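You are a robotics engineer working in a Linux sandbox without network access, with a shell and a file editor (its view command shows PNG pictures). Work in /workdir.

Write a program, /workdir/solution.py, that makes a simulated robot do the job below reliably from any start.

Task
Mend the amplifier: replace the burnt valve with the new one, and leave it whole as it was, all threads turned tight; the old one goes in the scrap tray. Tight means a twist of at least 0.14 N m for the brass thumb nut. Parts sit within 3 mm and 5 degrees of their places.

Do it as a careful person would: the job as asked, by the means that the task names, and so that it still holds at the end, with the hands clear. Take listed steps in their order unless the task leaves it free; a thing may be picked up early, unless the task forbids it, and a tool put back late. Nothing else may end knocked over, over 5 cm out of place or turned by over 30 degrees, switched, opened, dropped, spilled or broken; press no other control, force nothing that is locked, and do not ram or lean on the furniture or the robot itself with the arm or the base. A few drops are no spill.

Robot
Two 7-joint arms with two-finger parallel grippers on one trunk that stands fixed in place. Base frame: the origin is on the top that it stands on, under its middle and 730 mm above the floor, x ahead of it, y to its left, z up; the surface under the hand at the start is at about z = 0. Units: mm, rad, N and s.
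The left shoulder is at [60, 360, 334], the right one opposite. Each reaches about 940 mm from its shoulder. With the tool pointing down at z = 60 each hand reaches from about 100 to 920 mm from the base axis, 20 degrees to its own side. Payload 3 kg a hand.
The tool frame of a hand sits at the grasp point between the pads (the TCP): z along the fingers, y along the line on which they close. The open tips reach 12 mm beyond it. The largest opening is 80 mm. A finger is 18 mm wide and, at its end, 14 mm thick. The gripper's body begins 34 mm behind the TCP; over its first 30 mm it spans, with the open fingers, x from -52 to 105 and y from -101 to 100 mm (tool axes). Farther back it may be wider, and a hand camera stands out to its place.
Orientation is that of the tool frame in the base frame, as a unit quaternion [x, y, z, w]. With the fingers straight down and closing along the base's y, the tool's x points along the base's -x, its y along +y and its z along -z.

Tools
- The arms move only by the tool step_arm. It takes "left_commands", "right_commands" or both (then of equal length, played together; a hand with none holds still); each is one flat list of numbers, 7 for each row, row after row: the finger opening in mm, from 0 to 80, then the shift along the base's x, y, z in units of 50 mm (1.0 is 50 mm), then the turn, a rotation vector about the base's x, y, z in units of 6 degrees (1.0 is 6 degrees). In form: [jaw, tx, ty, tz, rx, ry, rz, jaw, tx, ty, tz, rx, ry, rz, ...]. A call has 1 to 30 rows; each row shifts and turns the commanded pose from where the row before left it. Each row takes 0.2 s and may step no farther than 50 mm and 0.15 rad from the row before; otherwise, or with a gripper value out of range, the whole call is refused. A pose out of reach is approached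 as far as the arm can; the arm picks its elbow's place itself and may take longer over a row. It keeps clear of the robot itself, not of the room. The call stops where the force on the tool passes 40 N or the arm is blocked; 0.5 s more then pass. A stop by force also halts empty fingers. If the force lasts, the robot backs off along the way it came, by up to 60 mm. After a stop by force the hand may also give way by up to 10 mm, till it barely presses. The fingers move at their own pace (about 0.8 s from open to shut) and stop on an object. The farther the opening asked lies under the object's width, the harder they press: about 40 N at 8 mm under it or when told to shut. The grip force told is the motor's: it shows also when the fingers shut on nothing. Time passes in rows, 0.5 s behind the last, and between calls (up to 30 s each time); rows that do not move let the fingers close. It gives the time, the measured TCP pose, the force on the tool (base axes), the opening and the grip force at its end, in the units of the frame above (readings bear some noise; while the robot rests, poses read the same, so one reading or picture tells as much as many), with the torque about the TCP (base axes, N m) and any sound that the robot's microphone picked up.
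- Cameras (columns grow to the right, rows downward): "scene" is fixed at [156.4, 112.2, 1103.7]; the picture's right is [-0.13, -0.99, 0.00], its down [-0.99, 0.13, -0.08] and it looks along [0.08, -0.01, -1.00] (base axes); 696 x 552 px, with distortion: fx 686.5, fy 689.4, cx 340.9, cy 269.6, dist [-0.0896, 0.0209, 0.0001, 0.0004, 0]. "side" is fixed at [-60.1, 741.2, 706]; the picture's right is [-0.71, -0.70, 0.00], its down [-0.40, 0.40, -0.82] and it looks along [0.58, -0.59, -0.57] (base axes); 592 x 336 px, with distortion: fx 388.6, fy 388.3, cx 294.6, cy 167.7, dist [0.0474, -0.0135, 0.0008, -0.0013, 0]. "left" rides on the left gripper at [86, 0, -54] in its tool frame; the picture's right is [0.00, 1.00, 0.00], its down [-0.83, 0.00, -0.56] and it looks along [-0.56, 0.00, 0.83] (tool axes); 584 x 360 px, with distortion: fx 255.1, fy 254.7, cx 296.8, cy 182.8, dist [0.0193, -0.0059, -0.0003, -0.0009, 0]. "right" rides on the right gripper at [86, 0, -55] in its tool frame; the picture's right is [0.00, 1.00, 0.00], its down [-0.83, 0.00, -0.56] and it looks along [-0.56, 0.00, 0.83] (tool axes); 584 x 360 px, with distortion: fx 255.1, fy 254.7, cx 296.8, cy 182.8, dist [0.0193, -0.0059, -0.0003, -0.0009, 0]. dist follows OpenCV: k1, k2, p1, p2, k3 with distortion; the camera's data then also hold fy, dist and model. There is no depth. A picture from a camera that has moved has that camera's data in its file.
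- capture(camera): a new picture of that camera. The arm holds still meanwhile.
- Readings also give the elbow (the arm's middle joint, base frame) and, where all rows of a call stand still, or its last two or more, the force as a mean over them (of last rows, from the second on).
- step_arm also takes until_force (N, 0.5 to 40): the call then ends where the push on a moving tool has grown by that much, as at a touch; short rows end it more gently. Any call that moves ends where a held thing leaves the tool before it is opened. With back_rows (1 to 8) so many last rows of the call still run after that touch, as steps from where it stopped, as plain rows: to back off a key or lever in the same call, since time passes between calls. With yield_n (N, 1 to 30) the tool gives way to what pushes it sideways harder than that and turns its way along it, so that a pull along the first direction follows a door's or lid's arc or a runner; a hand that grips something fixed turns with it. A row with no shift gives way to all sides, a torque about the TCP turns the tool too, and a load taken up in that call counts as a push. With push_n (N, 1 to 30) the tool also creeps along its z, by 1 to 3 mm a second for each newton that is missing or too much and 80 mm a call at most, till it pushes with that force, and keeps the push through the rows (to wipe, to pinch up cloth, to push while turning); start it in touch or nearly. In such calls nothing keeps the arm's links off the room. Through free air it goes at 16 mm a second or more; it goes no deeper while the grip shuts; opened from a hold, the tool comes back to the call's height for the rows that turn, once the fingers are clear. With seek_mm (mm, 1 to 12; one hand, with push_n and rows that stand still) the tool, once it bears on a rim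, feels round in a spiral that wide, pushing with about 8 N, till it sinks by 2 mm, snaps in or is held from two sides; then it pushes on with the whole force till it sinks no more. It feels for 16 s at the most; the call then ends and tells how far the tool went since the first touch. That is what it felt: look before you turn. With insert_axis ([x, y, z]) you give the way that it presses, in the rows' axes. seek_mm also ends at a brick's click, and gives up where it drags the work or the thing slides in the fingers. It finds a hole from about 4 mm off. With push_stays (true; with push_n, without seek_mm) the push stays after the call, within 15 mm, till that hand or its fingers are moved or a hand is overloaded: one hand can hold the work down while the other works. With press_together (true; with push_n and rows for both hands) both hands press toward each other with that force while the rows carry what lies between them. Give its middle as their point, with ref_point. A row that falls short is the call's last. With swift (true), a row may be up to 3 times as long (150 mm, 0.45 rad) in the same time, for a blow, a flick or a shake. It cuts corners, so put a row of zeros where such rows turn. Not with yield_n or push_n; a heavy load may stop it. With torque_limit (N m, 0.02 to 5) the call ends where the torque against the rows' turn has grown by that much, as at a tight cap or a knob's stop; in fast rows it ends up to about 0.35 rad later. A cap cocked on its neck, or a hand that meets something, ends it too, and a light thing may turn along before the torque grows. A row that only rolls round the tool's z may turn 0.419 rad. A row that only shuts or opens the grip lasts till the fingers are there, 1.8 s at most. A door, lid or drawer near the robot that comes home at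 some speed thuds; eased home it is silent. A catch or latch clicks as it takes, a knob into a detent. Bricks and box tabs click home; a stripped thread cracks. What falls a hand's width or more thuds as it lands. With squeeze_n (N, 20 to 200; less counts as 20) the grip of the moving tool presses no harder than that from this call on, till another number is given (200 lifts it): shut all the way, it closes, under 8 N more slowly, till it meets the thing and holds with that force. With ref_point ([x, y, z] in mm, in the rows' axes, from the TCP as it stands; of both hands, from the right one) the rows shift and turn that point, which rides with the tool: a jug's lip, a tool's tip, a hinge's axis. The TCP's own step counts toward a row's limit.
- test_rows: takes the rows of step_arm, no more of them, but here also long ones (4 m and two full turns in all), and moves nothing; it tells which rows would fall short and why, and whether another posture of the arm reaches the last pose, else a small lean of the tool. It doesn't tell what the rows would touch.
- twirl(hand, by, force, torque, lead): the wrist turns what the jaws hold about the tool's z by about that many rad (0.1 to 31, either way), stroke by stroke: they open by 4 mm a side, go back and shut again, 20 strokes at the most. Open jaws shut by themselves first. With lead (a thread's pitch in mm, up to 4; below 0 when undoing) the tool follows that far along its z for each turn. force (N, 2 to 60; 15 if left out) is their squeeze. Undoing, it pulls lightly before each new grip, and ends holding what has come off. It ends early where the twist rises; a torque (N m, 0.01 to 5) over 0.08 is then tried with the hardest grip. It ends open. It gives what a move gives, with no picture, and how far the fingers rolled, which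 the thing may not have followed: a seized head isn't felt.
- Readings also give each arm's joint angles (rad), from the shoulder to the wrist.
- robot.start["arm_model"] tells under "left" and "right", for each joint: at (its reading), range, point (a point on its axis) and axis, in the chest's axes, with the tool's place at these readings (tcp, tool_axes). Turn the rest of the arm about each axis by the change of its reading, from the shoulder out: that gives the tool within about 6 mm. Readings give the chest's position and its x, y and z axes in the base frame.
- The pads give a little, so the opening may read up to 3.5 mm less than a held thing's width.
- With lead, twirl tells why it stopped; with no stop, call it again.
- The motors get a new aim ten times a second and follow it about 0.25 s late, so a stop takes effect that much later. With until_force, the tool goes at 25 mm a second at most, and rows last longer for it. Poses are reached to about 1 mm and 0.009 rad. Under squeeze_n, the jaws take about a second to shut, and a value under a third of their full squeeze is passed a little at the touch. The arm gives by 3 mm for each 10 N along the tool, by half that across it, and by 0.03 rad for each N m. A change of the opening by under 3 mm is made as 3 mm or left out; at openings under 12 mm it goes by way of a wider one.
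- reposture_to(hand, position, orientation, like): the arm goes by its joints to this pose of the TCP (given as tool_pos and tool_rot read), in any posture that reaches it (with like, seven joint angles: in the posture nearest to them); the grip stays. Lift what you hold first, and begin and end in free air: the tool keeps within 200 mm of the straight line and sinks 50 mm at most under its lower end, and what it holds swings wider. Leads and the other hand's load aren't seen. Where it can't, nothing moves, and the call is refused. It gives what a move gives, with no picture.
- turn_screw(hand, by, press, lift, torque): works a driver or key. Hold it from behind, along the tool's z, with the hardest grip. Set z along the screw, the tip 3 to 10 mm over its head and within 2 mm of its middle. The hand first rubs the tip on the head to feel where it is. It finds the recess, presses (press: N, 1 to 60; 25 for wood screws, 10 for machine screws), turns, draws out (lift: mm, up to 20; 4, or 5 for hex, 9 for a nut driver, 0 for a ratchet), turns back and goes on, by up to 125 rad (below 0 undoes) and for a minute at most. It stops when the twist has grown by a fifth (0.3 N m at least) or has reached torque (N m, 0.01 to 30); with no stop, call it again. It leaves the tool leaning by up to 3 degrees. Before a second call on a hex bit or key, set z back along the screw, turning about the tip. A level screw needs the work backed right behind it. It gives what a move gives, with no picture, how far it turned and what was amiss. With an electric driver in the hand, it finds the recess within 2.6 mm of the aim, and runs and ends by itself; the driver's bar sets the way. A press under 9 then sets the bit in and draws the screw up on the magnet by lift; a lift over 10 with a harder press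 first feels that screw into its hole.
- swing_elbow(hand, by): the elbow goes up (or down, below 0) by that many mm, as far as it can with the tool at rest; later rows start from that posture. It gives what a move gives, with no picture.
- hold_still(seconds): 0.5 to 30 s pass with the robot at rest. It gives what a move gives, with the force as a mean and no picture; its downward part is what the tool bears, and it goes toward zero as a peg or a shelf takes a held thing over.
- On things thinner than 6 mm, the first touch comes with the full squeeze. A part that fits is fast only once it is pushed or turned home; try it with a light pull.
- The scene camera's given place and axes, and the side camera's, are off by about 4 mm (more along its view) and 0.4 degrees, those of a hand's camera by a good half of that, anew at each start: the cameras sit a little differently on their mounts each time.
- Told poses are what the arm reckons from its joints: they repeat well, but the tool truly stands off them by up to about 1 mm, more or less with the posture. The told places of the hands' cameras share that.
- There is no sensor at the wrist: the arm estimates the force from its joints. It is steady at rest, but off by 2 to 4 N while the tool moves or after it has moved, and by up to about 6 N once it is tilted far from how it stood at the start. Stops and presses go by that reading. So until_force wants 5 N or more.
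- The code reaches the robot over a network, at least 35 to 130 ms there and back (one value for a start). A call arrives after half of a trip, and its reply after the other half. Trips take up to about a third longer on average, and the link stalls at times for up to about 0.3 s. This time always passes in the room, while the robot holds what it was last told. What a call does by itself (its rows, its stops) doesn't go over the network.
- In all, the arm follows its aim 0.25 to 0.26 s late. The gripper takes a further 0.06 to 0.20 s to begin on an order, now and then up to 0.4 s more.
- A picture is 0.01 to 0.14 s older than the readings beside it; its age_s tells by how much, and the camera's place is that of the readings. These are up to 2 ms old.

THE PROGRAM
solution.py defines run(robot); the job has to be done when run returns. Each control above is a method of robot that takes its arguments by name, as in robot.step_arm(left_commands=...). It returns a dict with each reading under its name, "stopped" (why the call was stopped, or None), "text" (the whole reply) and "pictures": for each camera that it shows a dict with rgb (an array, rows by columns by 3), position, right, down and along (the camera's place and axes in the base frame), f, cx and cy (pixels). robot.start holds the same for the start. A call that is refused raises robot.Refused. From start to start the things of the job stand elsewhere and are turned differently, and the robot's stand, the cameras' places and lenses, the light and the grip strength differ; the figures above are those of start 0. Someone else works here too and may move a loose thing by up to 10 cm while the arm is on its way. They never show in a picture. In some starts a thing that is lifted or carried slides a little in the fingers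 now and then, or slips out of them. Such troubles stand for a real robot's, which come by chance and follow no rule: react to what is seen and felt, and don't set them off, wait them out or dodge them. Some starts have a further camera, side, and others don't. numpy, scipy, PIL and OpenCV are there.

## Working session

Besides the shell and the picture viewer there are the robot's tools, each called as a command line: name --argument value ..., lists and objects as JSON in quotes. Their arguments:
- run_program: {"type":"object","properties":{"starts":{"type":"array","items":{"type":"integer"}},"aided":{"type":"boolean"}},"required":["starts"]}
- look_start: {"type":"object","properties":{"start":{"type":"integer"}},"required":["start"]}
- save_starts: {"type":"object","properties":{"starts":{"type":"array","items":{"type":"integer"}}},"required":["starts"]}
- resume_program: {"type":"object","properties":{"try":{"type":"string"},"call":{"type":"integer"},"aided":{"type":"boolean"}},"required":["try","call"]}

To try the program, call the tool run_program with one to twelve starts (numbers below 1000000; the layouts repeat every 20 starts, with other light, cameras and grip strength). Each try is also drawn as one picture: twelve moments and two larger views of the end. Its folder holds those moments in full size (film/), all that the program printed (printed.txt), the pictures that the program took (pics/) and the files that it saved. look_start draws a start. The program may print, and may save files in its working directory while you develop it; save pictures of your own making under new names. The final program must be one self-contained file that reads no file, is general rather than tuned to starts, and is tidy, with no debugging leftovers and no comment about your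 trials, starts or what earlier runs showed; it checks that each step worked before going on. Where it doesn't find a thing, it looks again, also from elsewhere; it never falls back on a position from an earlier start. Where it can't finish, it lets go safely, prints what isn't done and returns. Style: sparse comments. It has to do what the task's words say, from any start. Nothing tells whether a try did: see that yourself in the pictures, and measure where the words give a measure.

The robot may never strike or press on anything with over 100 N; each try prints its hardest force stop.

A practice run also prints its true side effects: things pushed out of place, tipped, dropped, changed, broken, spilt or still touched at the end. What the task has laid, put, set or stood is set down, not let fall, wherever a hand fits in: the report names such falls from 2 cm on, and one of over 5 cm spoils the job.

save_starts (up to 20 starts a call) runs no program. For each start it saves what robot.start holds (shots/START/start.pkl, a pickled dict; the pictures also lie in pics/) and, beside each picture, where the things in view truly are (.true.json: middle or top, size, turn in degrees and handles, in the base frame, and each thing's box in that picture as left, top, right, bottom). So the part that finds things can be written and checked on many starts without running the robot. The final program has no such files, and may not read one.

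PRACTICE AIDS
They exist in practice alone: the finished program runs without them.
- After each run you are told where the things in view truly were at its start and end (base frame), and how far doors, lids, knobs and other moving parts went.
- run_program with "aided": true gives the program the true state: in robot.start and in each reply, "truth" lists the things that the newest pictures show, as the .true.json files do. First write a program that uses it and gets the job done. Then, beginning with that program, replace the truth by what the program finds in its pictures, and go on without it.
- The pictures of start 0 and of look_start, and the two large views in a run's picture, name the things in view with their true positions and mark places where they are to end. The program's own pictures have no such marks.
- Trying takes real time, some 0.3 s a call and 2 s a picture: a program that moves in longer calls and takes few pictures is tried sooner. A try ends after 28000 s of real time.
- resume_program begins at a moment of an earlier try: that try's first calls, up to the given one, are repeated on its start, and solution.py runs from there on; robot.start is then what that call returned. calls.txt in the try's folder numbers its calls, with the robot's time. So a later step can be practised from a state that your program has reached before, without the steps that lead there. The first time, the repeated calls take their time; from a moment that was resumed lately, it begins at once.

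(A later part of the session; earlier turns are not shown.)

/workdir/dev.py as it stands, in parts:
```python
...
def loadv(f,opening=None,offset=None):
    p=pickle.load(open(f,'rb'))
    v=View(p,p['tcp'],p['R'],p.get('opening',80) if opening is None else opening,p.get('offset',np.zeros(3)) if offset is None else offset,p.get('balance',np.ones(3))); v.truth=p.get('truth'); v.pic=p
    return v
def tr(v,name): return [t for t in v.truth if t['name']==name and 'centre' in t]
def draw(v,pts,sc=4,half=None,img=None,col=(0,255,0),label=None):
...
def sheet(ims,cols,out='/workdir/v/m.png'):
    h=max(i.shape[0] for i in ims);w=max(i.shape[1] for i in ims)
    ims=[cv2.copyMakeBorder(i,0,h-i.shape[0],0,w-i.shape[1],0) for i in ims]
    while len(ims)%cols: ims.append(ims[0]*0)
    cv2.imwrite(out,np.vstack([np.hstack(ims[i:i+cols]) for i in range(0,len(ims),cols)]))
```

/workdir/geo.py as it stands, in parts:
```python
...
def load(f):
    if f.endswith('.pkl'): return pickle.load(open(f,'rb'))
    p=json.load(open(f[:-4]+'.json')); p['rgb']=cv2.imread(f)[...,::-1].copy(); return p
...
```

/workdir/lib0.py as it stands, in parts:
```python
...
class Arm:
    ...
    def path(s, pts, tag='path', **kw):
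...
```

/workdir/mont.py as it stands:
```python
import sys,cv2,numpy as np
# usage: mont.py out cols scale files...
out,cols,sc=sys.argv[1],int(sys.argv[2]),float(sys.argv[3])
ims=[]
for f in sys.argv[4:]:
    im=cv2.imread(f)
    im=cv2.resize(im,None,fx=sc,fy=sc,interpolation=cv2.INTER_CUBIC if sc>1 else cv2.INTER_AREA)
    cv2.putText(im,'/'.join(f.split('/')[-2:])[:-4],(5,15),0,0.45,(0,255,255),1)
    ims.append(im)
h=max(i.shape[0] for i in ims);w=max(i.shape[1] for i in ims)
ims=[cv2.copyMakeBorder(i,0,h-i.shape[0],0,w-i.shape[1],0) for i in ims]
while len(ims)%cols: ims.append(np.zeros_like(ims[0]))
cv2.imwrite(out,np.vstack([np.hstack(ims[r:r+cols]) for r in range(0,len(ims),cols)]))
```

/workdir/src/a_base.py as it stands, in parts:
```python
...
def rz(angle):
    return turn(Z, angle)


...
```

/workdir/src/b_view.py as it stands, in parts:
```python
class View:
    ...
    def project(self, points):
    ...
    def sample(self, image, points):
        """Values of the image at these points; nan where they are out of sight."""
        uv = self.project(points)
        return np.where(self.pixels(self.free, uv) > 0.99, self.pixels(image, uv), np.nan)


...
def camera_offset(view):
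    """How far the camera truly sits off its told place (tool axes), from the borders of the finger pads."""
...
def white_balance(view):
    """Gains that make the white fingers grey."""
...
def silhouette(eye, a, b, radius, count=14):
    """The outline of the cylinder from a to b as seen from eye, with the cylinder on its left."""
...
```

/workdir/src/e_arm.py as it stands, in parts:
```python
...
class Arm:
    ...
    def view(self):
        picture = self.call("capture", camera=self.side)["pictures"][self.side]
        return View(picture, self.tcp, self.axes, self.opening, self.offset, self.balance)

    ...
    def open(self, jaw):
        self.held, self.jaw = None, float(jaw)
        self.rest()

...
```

View /workdir/v/m.png

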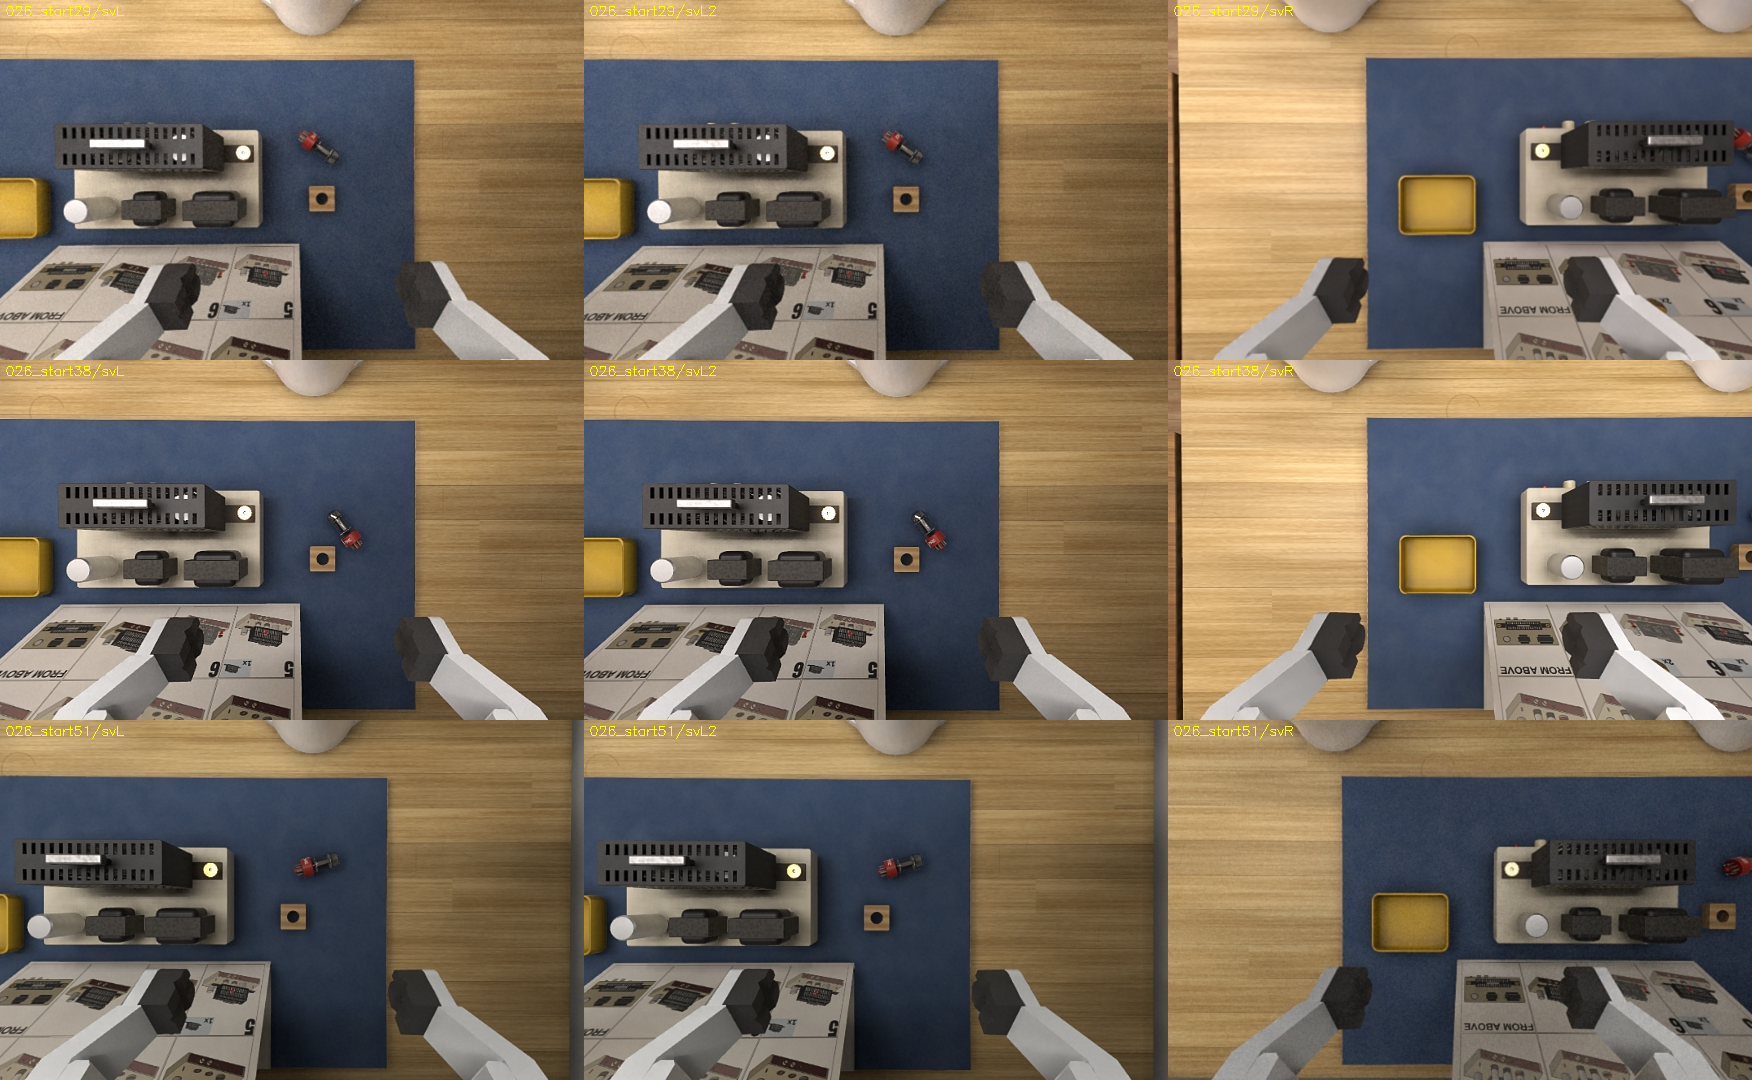

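```bash
cd /workdir && cat > src/c_find.py <<'EOF'
class Ground:
    """The bench from above, put together from several views."""

    def __init__(self, views):
        self.views = views
        self.points = np.stack(np.meshgrid(np.arange(100, 760, CELL), np.arange(-600, 800, CELL), MAT_Z, indexing="ij"), -1)[:, :, 0]
        warm = np.array([view.sample(view.warm, self.points) for view in views])
        self.mat = (warm < MAT_WARM).any(0)
        self.thing = np.isfinite(warm).any(0) & ~self.mat

    def match(self, score, box, yaws, band=12):
        """The pose at which score is high inside the box and low around it, and how well that fits."""
        half = int((np.abs(box).max() * 1.4 + band) / CELL)
        grid = np.stack(np.meshgrid(*[np.arange(-half, half + 1) * CELL] * 2, indexing="ij"), -1)
        best = (-np.inf, None)
        for yaw in yaws:
            x, y = np.moveaxis(grid @ rz(yaw)[:2, :2], 2, 0)
            outside = np.max([box[0] - x, x - box[1], box[2] - y, y - box[3]], 0)
            inner, outer = outside < 0, (outside > 0) & (outside < band)
            fit = cv2.filter2D(score.astype(np.float32), -1, inner / inner.sum() - outer / outer.sum(), borderType=cv2.BORDER_CONSTANT)
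            if fit.max() > best[0]:
                best = (float(fit.max()), np.r_[self.points.reshape(-1, 3)[fit.argmax(), :2], yaw])
        return best[1], best[0]

    def coloured(self, low, high, z):
        """Where every view that sees the place at height z shows a warmth in this range."""
        warm = np.array([view.sample(view.warm, self.points * [1, 1, 0] + z * Z) for view in self.views])
        return np.isfinite(warm).any(0) & ~((warm < low) | (warm > high)).any(0)
EOF
cat > src/a_const.py <<'EOF'
FINGER_PARTS = ([(-2, 13), (16, 13), (16, -12), (-2, -12)], [(-2, -8), (17, -8), (34, -36), (-2, -36)])
CELL = 2.0
MAT_Z, MAT_WARM = 10.0, -0.1
CHASSIS, CHASSIS_Z = (-37.4, 102.6, -145, 145), 60.0


EOF
cat > t.py <<'EOF'
from dev import *
import time
off=pickle.load(open('v/off026.pkl','rb')); print(list(off.items())[:2])
ims=[]
for d in sorted(glob.glob('runs/026_start*')):
    vs=[]
    for n in 'LR':
        v=loadv(f'{d}/f{n}50.pkl',50); o,q=camera_offset(v); v=loadv(f'{d}/f{n}50.pkl',50,o); b=white_balance(v)
        p=pickle.load(open(f'{d}/f{n}80.pkl','rb')); p.update(offset=o,balance=b,opening=80); pickle.dump(p,open(f'v/sv_{d[-2:]}{n}.pkl','wb'))
        vs.append(loadv(f'v/sv_{d[-2:]}{n}.pkl'))
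    t0=time.time();g=Ground(vs); pose,q=g.match(g.thing*1.0,CHASSIS,range(-20,21,4)); 
    print(d,pose,round(q,2),tr(vs[0],'valve cage')[0]['centre'],b,round(time.time()-t0,1))
    im=np.dstack([g.mat*160,g.coloured(.17,.36,26)*255,g.coloured(.36,1,38)*255]).astype(np.uint8); im[g.thing&(im.max(2)==0)]=90
    ims.append(im)
sheet(ims,3)
EOF
python t.py
```

```text
[(('runs/026_start29', 'L'), array([ 1.48, -0.1 ,  1.66])), (('runs/026_start29', 'R'), array([-1.12, -0.3 ,  0.74]))]
runs/026_start29 [378. 124.   0.] 0.64 [352.0, 125.0, 117.0] [0.98 1.01 1.02] 0.3
runs/026_start30 [378.  76.   0.] 0.63 [352.0, 75.0, 117.0] [1.02 1.02 0.97] 0.3
runs/026_start31 [378.  72.   0.] 0.62 [352.0, 75.0, 117.0] [1.   0.99 1.01] 0.3
runs/026_start34 [378.  74.   0.] 0.67 [352.0, 75.0, 117.0] [0.92 1.02 1.07] 0.3
runs/026_start37 [376. 126.   0.] 0.65 [352.0, 125.0, 117.0] [1.01 0.99 1.  ] 0.3
runs/026_start38 [378. 124.   0.] 0.67 [352.0, 125.0, 117.0] [0.98 1.   1.02] 0.3
runs/026_start49 [376. 126.   0.] 0.68 [352.0, 125.0, 117.0] [1.01 0.99 1.  ] 0.3
runs/026_start50 [378.  74.   0.] 0.63 [352.0, 75.0, 117.0] [1.04 0.99 0.97] 0.2
runs/026_start51 [376.  74.   0.] 0.63 [352.0, 75.0, 117.0] [0.99 1.   1.01] 0.2
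runs/026_start54 [376.  72.   0.] 0.62 [352.0, 75.0, 117.0] [0.98 1.   1.02] 0.2
runs/026_start57 [376. 124.   0.] 0.65 [352.0, 125.0, 117.0] [0.99 0.99 1.02] 0.2
runs/026_start58 [376. 124.   0.] 0.64 [352.0, 125.0, 117.0] [1.04 1.   0.97] 0.2
```

View /workdir/v/m.png

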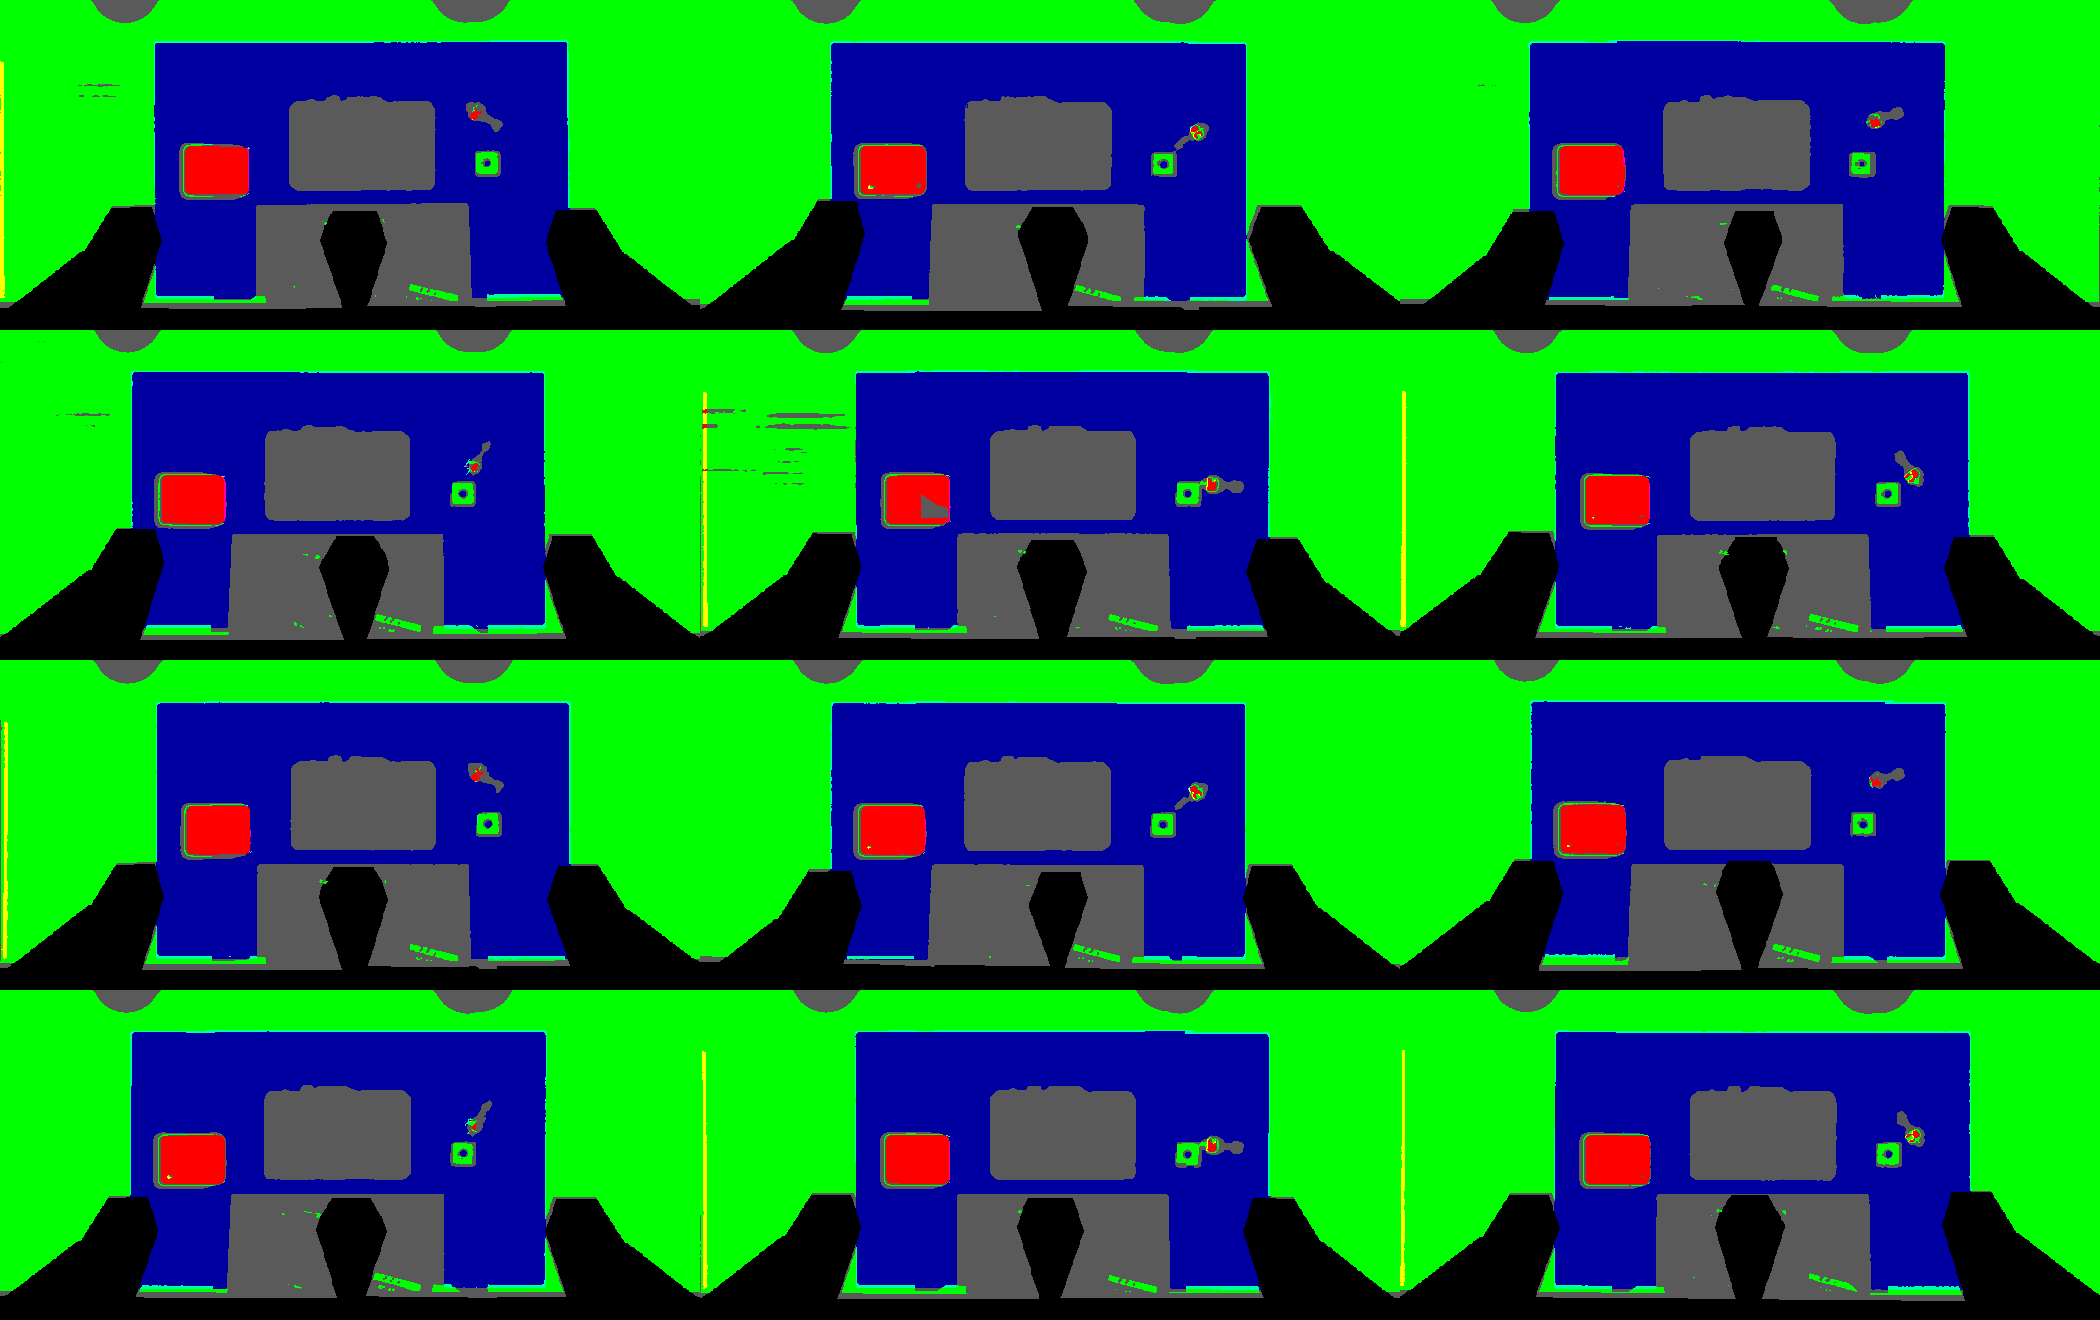

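```bash
cd /workdir && cat > t.py <<'EOF'
from dev import *
ims=[]
for d in sorted(glob.glob('runs/026_start*'))[:6]:
    s=pickle.load(open(f'v/sv_{d[-2:]}L.pkl','rb'))
    for n in ('v200','v0a','v0b','v0c'):
        if not os.path.exists(f'{d}/{n}.pkl'): continue
        p=pickle.load(open(f'{d}/{n}.pkl','rb')); p.update(offset=s['offset'],balance=s['balance'],opening=80 if n=='v200' else 44); pickle.dump(p,open(f'v/vv_{d[-2:]}_{n}.pkl','wb'))
        v=loadv(f'v/vv_{d[-2:]}_{n}.pkl'); t=tr(v,'new valve')
        if not t: continue
        t=t[0]; c=np.array(t['centre']); a=rz(t['yaw'])[:,0]
        pts=np.concatenate([silhouette(v.eye,c-28*a,c-10*a,15.25,6)[:,0],silhouette(v.eye,c-10*a,c+42*a,13.5,6)[:,0]])
        uv=v.project(pts); h=(uv.max(0)-uv.min(0)).max()/2+10
        ims.append(draw(v,pts,sc=110/h,half=h,label=d[-2:]+n))
for d in sorted(glob.glob('runs/026_start*'))[6:]:
    s=pickle.load(open(f'v/sv_{d[-2:]}L.pkl','rb'))
    for n in ('v200','v0a','v0b','v0c'):
        if not os.path.exists(f'{d}/{n}.pkl'): continue
        p=pickle.load(open(f'{d}/{n}.pkl','rb')); p.update(offset=s['offset'],balance=s['balance'],opening=80 if n=='v200' else 44); pickle.dump(p,open(f'v/vv_{d[-2:]}_{n}.pkl','wb'))
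sheet(ims,6)
EOF
python t.py; ls v/vv* | wc -l
```

```text
43
```

View /workdir/v/m.png

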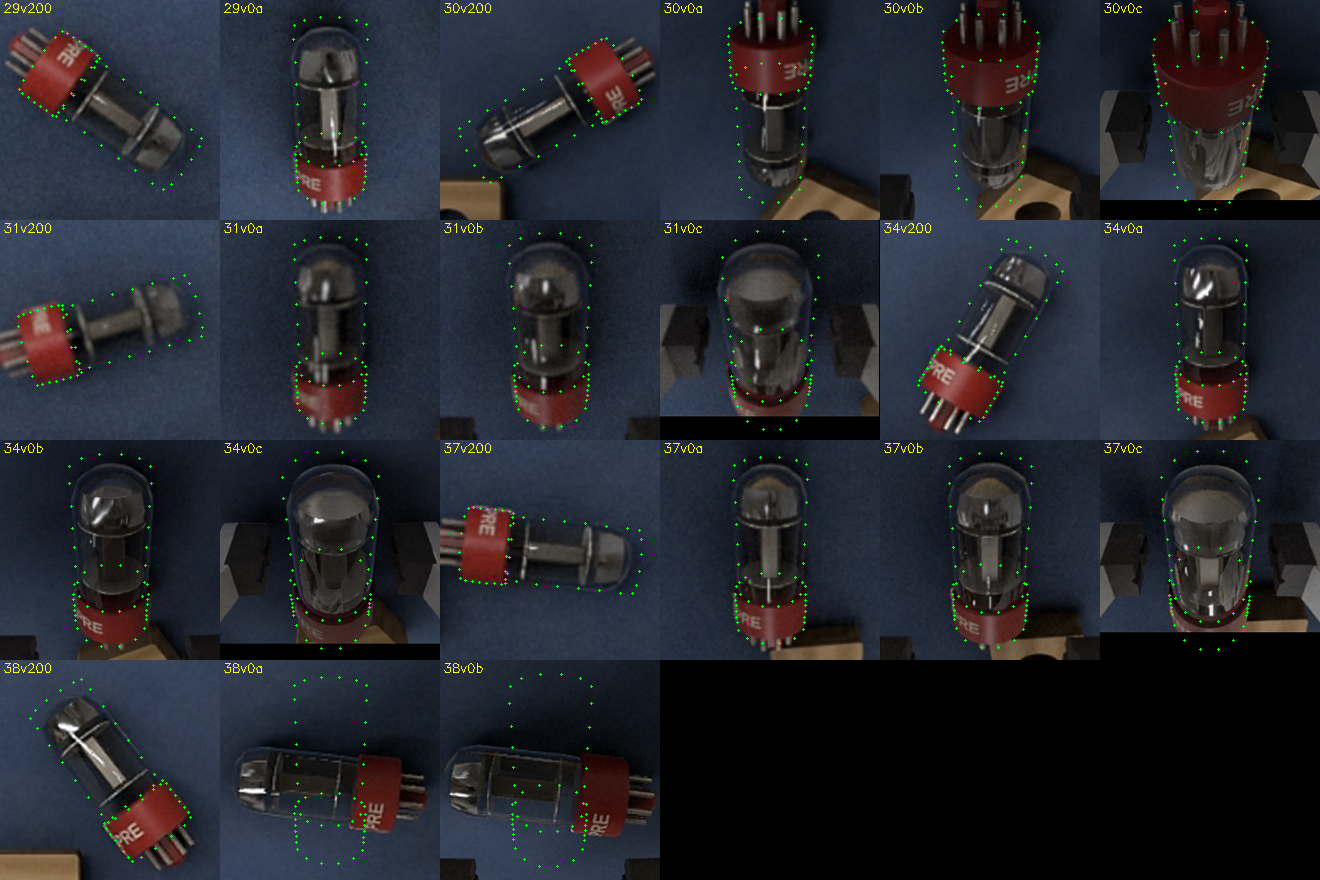

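```bash
cd /workdir && cut -c1-260 runs/026_start38/printed.txt | head -30; python - <<'EOF'
import pickle
for n in ('v200','v0a','v0b'):
    p=pickle.load(open(f'/workdir/runs/026_start38/{n}.pkl','rb')); print(n,p['tcp'],[t for t in p['truth'] if t['name']=='new valve'])
EOF
```

```text
start 0 [('new v', [376.0, 413.0, 25.0], -143.0, 92), ('scrap', [439.0, -165.0, 24.0], -90.0, 0)] op 80.1 0.0
svL 2 [('new v', [376.0, 413.0, 25.0], -143.0, 92), ('scrap', [439.0, -165.0, 24.0], -90.0, 0), ('ampli', [385.0, 125.0, 66.0], -90.0, 0)] op 80.1 0.1
svR 3 [('new v', [376.0, 413.0, 25.0], -143.0, 92), ('scrap', [439.0, -165.0, 24.0], -90.0, 0), ('ampli', [385.0, 125.0, 66.0], -90.0, 0)] op 80.1 0.0
svL2 14 [('new v', [376.0, 413.0, 25.0], -143.0, 92), ('scrap', [439.0, -165.0, 24.0], -90.0, 0), ('ampli', [385.0, 125.0, 66.0], -90.0, 0)] op 79.5 0.1
v200 16 [('new v', [376.0, 413.0, 25.0], -143.0, 92), ('scrap', [439.0, -165.0, 24.0], -90.0, 0), ('ampli', [385.0, 125.0, 66.0], -90.0, 0)] op 79.5 0.0
above 19 [('new v', [376.0, 413.0, 25.0], -143.0, 92), ('scrap', [439.0, -165.0, 24.0], -90.0, 0), ('ampli', [385.0, 125.0, 66.0], -90.0, 0)] op 43.5 0.0
near 20 [('new v', [334.0, 451.0, 25.0], 168.0, 93), ('scrap', [439.0, -165.0, 24.0], -90.0, 0), ('ampli', [385.0, 125.0, 66.0], -90.0, 0)] op 43.5 0.0
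above 26 [('new v', [329.0, 454.0, 24.0], 155.0, 93), ('scrap', [439.0, -165.0, 24.0], -90.0, 0), ('ampli', [385.0, 125.0, 66.0], -90.0, 0)] op 43.5 0.0
near 27 [('new v', [329.0, 454.0, 24.0], 155.0, 93), ('scrap', [439.0, -165.0, 24.0], -90.0, 0), ('ampli', [385.0, 125.0, 66.0], -90.0, 0)] op 43.5 0.1
28.1 l move cmd [328.8 454.1  75.1] at [328.8 454.1  75.1] rerr 0.00 F [0.2, -0.5, 0.2] T [0.23, 0.11, -0.23] op 43.5 0.0 j [ 0.82 -0.1  -1.36  3.03 -0.65  0.16 -0.33] ['left hand out of reach, approached as far as the arm can: ro']
halt
v200 [416.  412.9 131.5] [{'name': 'new valve', 'centre': [376.0, 413.0, 25.0], 'size': [30.0, 30.0, 82.0], 'yaw': -143.0, 'tilt': 92, 'foot_top_z': [8.0, 41.0]}]
v0a [329.4 454.6 134.3] [{'name': 'new valve', 'centre': [329.0, 454.0, 24.0], 'size': [30.0, 30.0, 82.0], 'yaw': 155.0, 'tilt': 93, 'foot_top_z': [1.0, 47.0]}]
v0b [329.  454.1  75.1] [{'name': 'new valve', 'centre': [329.0, 454.0, 24.0], 'size': [30.0, 30.0, 82.0], 'yaw': 155.0, 'tilt': 93, 'foot_top_z': [1.0, 47.0]}]
```

```bash
cd /workdir && for d in runs/01[0-9]_start0 runs/02[0-4]_start0; do echo $d $(ls $d/*.pkl 2>/dev/null | xargs -n1 basename 2>/dev/null | sed 's/.pkl//' | tr '\n' ' '); done
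```

```text
runs/010_start0 b0 b1 b2 b3 c0 c1 c2 c3 c4 c4s c5 h-1_0 h-1_20 h-1_20b h1_0 h1_20 h1_20b n-1_0 n-1_15 n-1_150 n-1_40 n-1_a n-1_b n1_0 n1_15 n1_150 n1_40 n1_a n1_b p-1 p1 r-1_0 r-1_1 r-1_2 r-1_3 r-1_4 r-1_5 r-1_6 r-1_7 r-1_8 r1_0 r1_1 r1_2 r1_3 r1_4 r1_5 r1_6 r1_7 r1_8
runs/011_start0 p1a p1b p1c p1d
runs/012_start0 c0 c00 c1 c2 c3 c3b c4 c4s n-1_0 n-1_150 n-1_40 n-1_a n-1_b p-1a p-1b p-1c p-1d r-1_0 r-1_1 r-1_2 r-1_3 r-1_4
runs/013_start0 b0 b1 b2 b3 b4 b5 b6 c0 c2 c4 c5
runs/014_start0 b1 b2 b3 b4 b5 b6 b7 s0 s1 s2
runs/015_start0 a0 b4 b6 b7 k0 k1 s0 s2 t0 t1 t1s t2 t3
runs/016_start0 blk v0 v1 v2 v3 v4 v5 w0 w1 w2 w3 w4 w5 w5s
runs/017_start0 i0 i1 i2 i3 i4 i5 i6 i7-120 i7-180 i7-60 j0 j1 j2 j3 j4 j5 j6 j7
runs/018_start0 g0 g1 g2 g3 g4 g5 j0 j1 j2 j3 j4 j5 j6 k
runs/019_start0 j0 j1 j2 j3 k
runs/020_start0
runs/021_start0
runs/022_start0 a s0 s1 s2 s3
runs/023_start0 ft1 st-1a st-1b st-1c st1a st1b st1c
runs/024_start0 c0 c1 c2 c3 c4 c5
```

```bash
cd /workdir && python mont.py v/m.png 4 0.7 runs/024_start0/c{0,1,2,3,4,5}.png runs/025_start0/c6.png runs/023_start0/ft1.png runs/013_start0/c{0,2,4,5}.png runs/015_start0/{s0,s2,b4,k0,k1,t0,t1,t3}.png; for n in 024 025; do sed -n '/^def run/,$p' runs/${n}_start0/solution.py; done
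```

```text
def run(robot):
    st = {'last': dict(robot.start)}
    L, Rr = Arm(robot,'left',st), Arm(robot,'right',st)
    y0=125
    def tell(*names): print('T',[(t['name'][:9],t['centre'],t['yaw'],t['tilt']) for n in names for t in now(st,n)])
    QUIET[0]=True
    Rr.by(Z*100); Rr.move([400,-300,400],DOWN,jaw=80); Rr.move([400,-520,430])
    A=L; R=rz(-90)@DOWN
    print(A.get('joint angles'))
    o=A.call('reposture_to',hand='left',position=[480,360,400],orientation=[0,1,0,0],like=[0,-.3,0,2.3,0,1.1,0]); print(o['text']); A.sync()
    A.move([400,y0,330],DOWN); A.move([353,y0,330],R)
    A.move([353,y0,266],R,jaw=40); A.move([250,y0-40,266]); 
    A.move([245,-165,160]); A.shot('c0'); A.move([245,-165,121],step=15); A.shot('c1'); A.grip(0,squeeze_n=200); A.shot('c2')
    QUIET[0]=False
    A.move([245,-165,266],step=20); A.shot('c3'); A.move([250,y0-40,266],step=25); A.move([353.3,y0,266],step=25); A.shot('c4'); tell('valve cage','amplifier chassis')
    A.move([353.3,y0,195],step=15); A.shot('c5')
    for d,w in (((0,0),0),((1.5,0),0),((-1.5,0),0),((0,1.5),0),((0,-1.5),0),((0,0),.7),((0,0),-.7),((2.5,0),0),((0,2.5),0),((0,0),1.3)):
        QUIET[0]=True
        A.move([353.3+d[0],y0+d[1],190],rz(w)@R); print(d,w)
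        A.move([*A.p[:2],167],until_force=5,step=5); A.shot(); tell('valve cage')
        A.move([*A.p[:2],190],step=8)
def run(robot):
    st = {'last': dict(robot.start)}
    L, Rr = Arm(robot,'left',st), Arm(robot,'right',st)
    y0=125
    def tell(*names): print('T',[(t['name'][:9],t['centre'],t['yaw'],t['tilt']) for n in names for t in now(st,n)])
    QUIET[0]=True
    Rr.by(Z*100); Rr.move([400,-300,400],DOWN,jaw=80); Rr.move([400,-520,430])
    A=L; R=rz(-90)@DOWN
    o=A.call('reposture_to',hand='left',position=[480,360,400],orientation=[0,1,0,0],like=[0,-.3,0,2.3,0,1.1,0]); A.sync()
    A.move([400,y0,330],DOWN); A.move([353,y0,330],R)
    A.move([353,y0,266],R,jaw=40); A.move([250,y0-40,266]); 
    A.move([245,-165,160]); A.move([245,-165,121],step=15); A.grip(0,squeeze_n=200)
    A.move([245,-165,266],step=20); A.move([250,y0-40,266],step=25); A.move([353.3,y0,266],step=25)
    A.move([353.3,y0,195],step=15)
    for d,w in (((2,0),0),((0,-2.5),0),((-2,2),0),((0,0),.7),((1.5,1.5),-.5),((0,0),0)):
        A.move([353.3+d[0],y0+d[1],189],rz(w)@R); print(d,w)
        o=A.path([(0,A.p,A.Rc)]*3,'seek',push_n=5,seek_mm=4); print(o['text'].split('chest axes')[1][55:]); A.sync(); A.shot(); tell('valve cage','amplifier chassis')
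        if d!=(0,0) or w: A.move([*A.p[:2],190],step=8)
    A.grip(40); A.by(Z*60); A.shot('c6'); tell('valve cage','amplifier chassis')
    A.by(Z*100); A.move([400,y0,330],DOWN); A.move([340,y0+520,450],DOWN)
    for arm,other,s,pk in ((Rr,L,1,(386,256)),(L,Rr,-1,(383,-6))):
        QUIET[0]=True
        if s<0: Rr.move([400,y0,330],DOWN,jaw=80); Rr.move([400,-300,400]); Rr.move([400,-520,430])
        arm.move([400,y0,330], DOWN)
        nut=np.array([353.3,y0+s*124,80.5]); p=np.array([pk[0]-1.5,pk[1],77.5]); R=over(s,35)
        arm.move(nut+[0,0,150],R,jaw=28); arm.shot(f'm{s}_150'); arm.move(p+Z*40); arm.shot(f'm{s}_40'); arm.move(p,step=10); arm.shot(f'm{s}_0')
        QUIET[0]=False
        arm.grip(0,squeeze_n=25); arm.shot(f'm{s}_g'); arm.move([*p[:2],98],step=10); arm.shot(f'm{s}_up'); tell('brass thumb nut')
        arm.move([*nut[:2],98],step=15); arm.shot(f'm{s}_ov'); tell('brass thumb nut')
        a,b=(50,20) if s>0 else (20,50)
        arm.move(R=over(s,a))
        arm.move([*nut[:2],78],until_force=5,step=4); arm.shot(f'm{s}_t'); tell('brass thumb nut')
        arm.by(-Z*1.5); arm.move(R=over(s,b),ang=.07); arm.shot(f'm{s}_s'); tell('brass thumb nut')
        z0=arm.pos[2]; arm.by(Z*4); print('pull',arm.pos[2]-z0); arm.by(-Z*4)
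        QUIET[0]=True
        nut[2]=84
        for it in range(7):
            roll(arm,nut,over(s,25),-1,5); nut[2]=max(80.5,nut[2]-.8); arm.shot(f'q{s}_{it}'); tell('brass thumb nut')
        QUIET[0]=False
        for it in range(3):
            arm.move(nut,over(s,a),jaw=32); arm.grip(0,squeeze_n=35); arm.move(nut,over(s,b),ang=.07); arm.shot(); tell('brass thumb nut','amplifier chassis'); arm.grip(32)
        QUIET[0]=True
        arm.move(nut,over(s,35)); arm.by(Z*150)
    L.move([400,y0,330],DOWN); L.shot('end')
```

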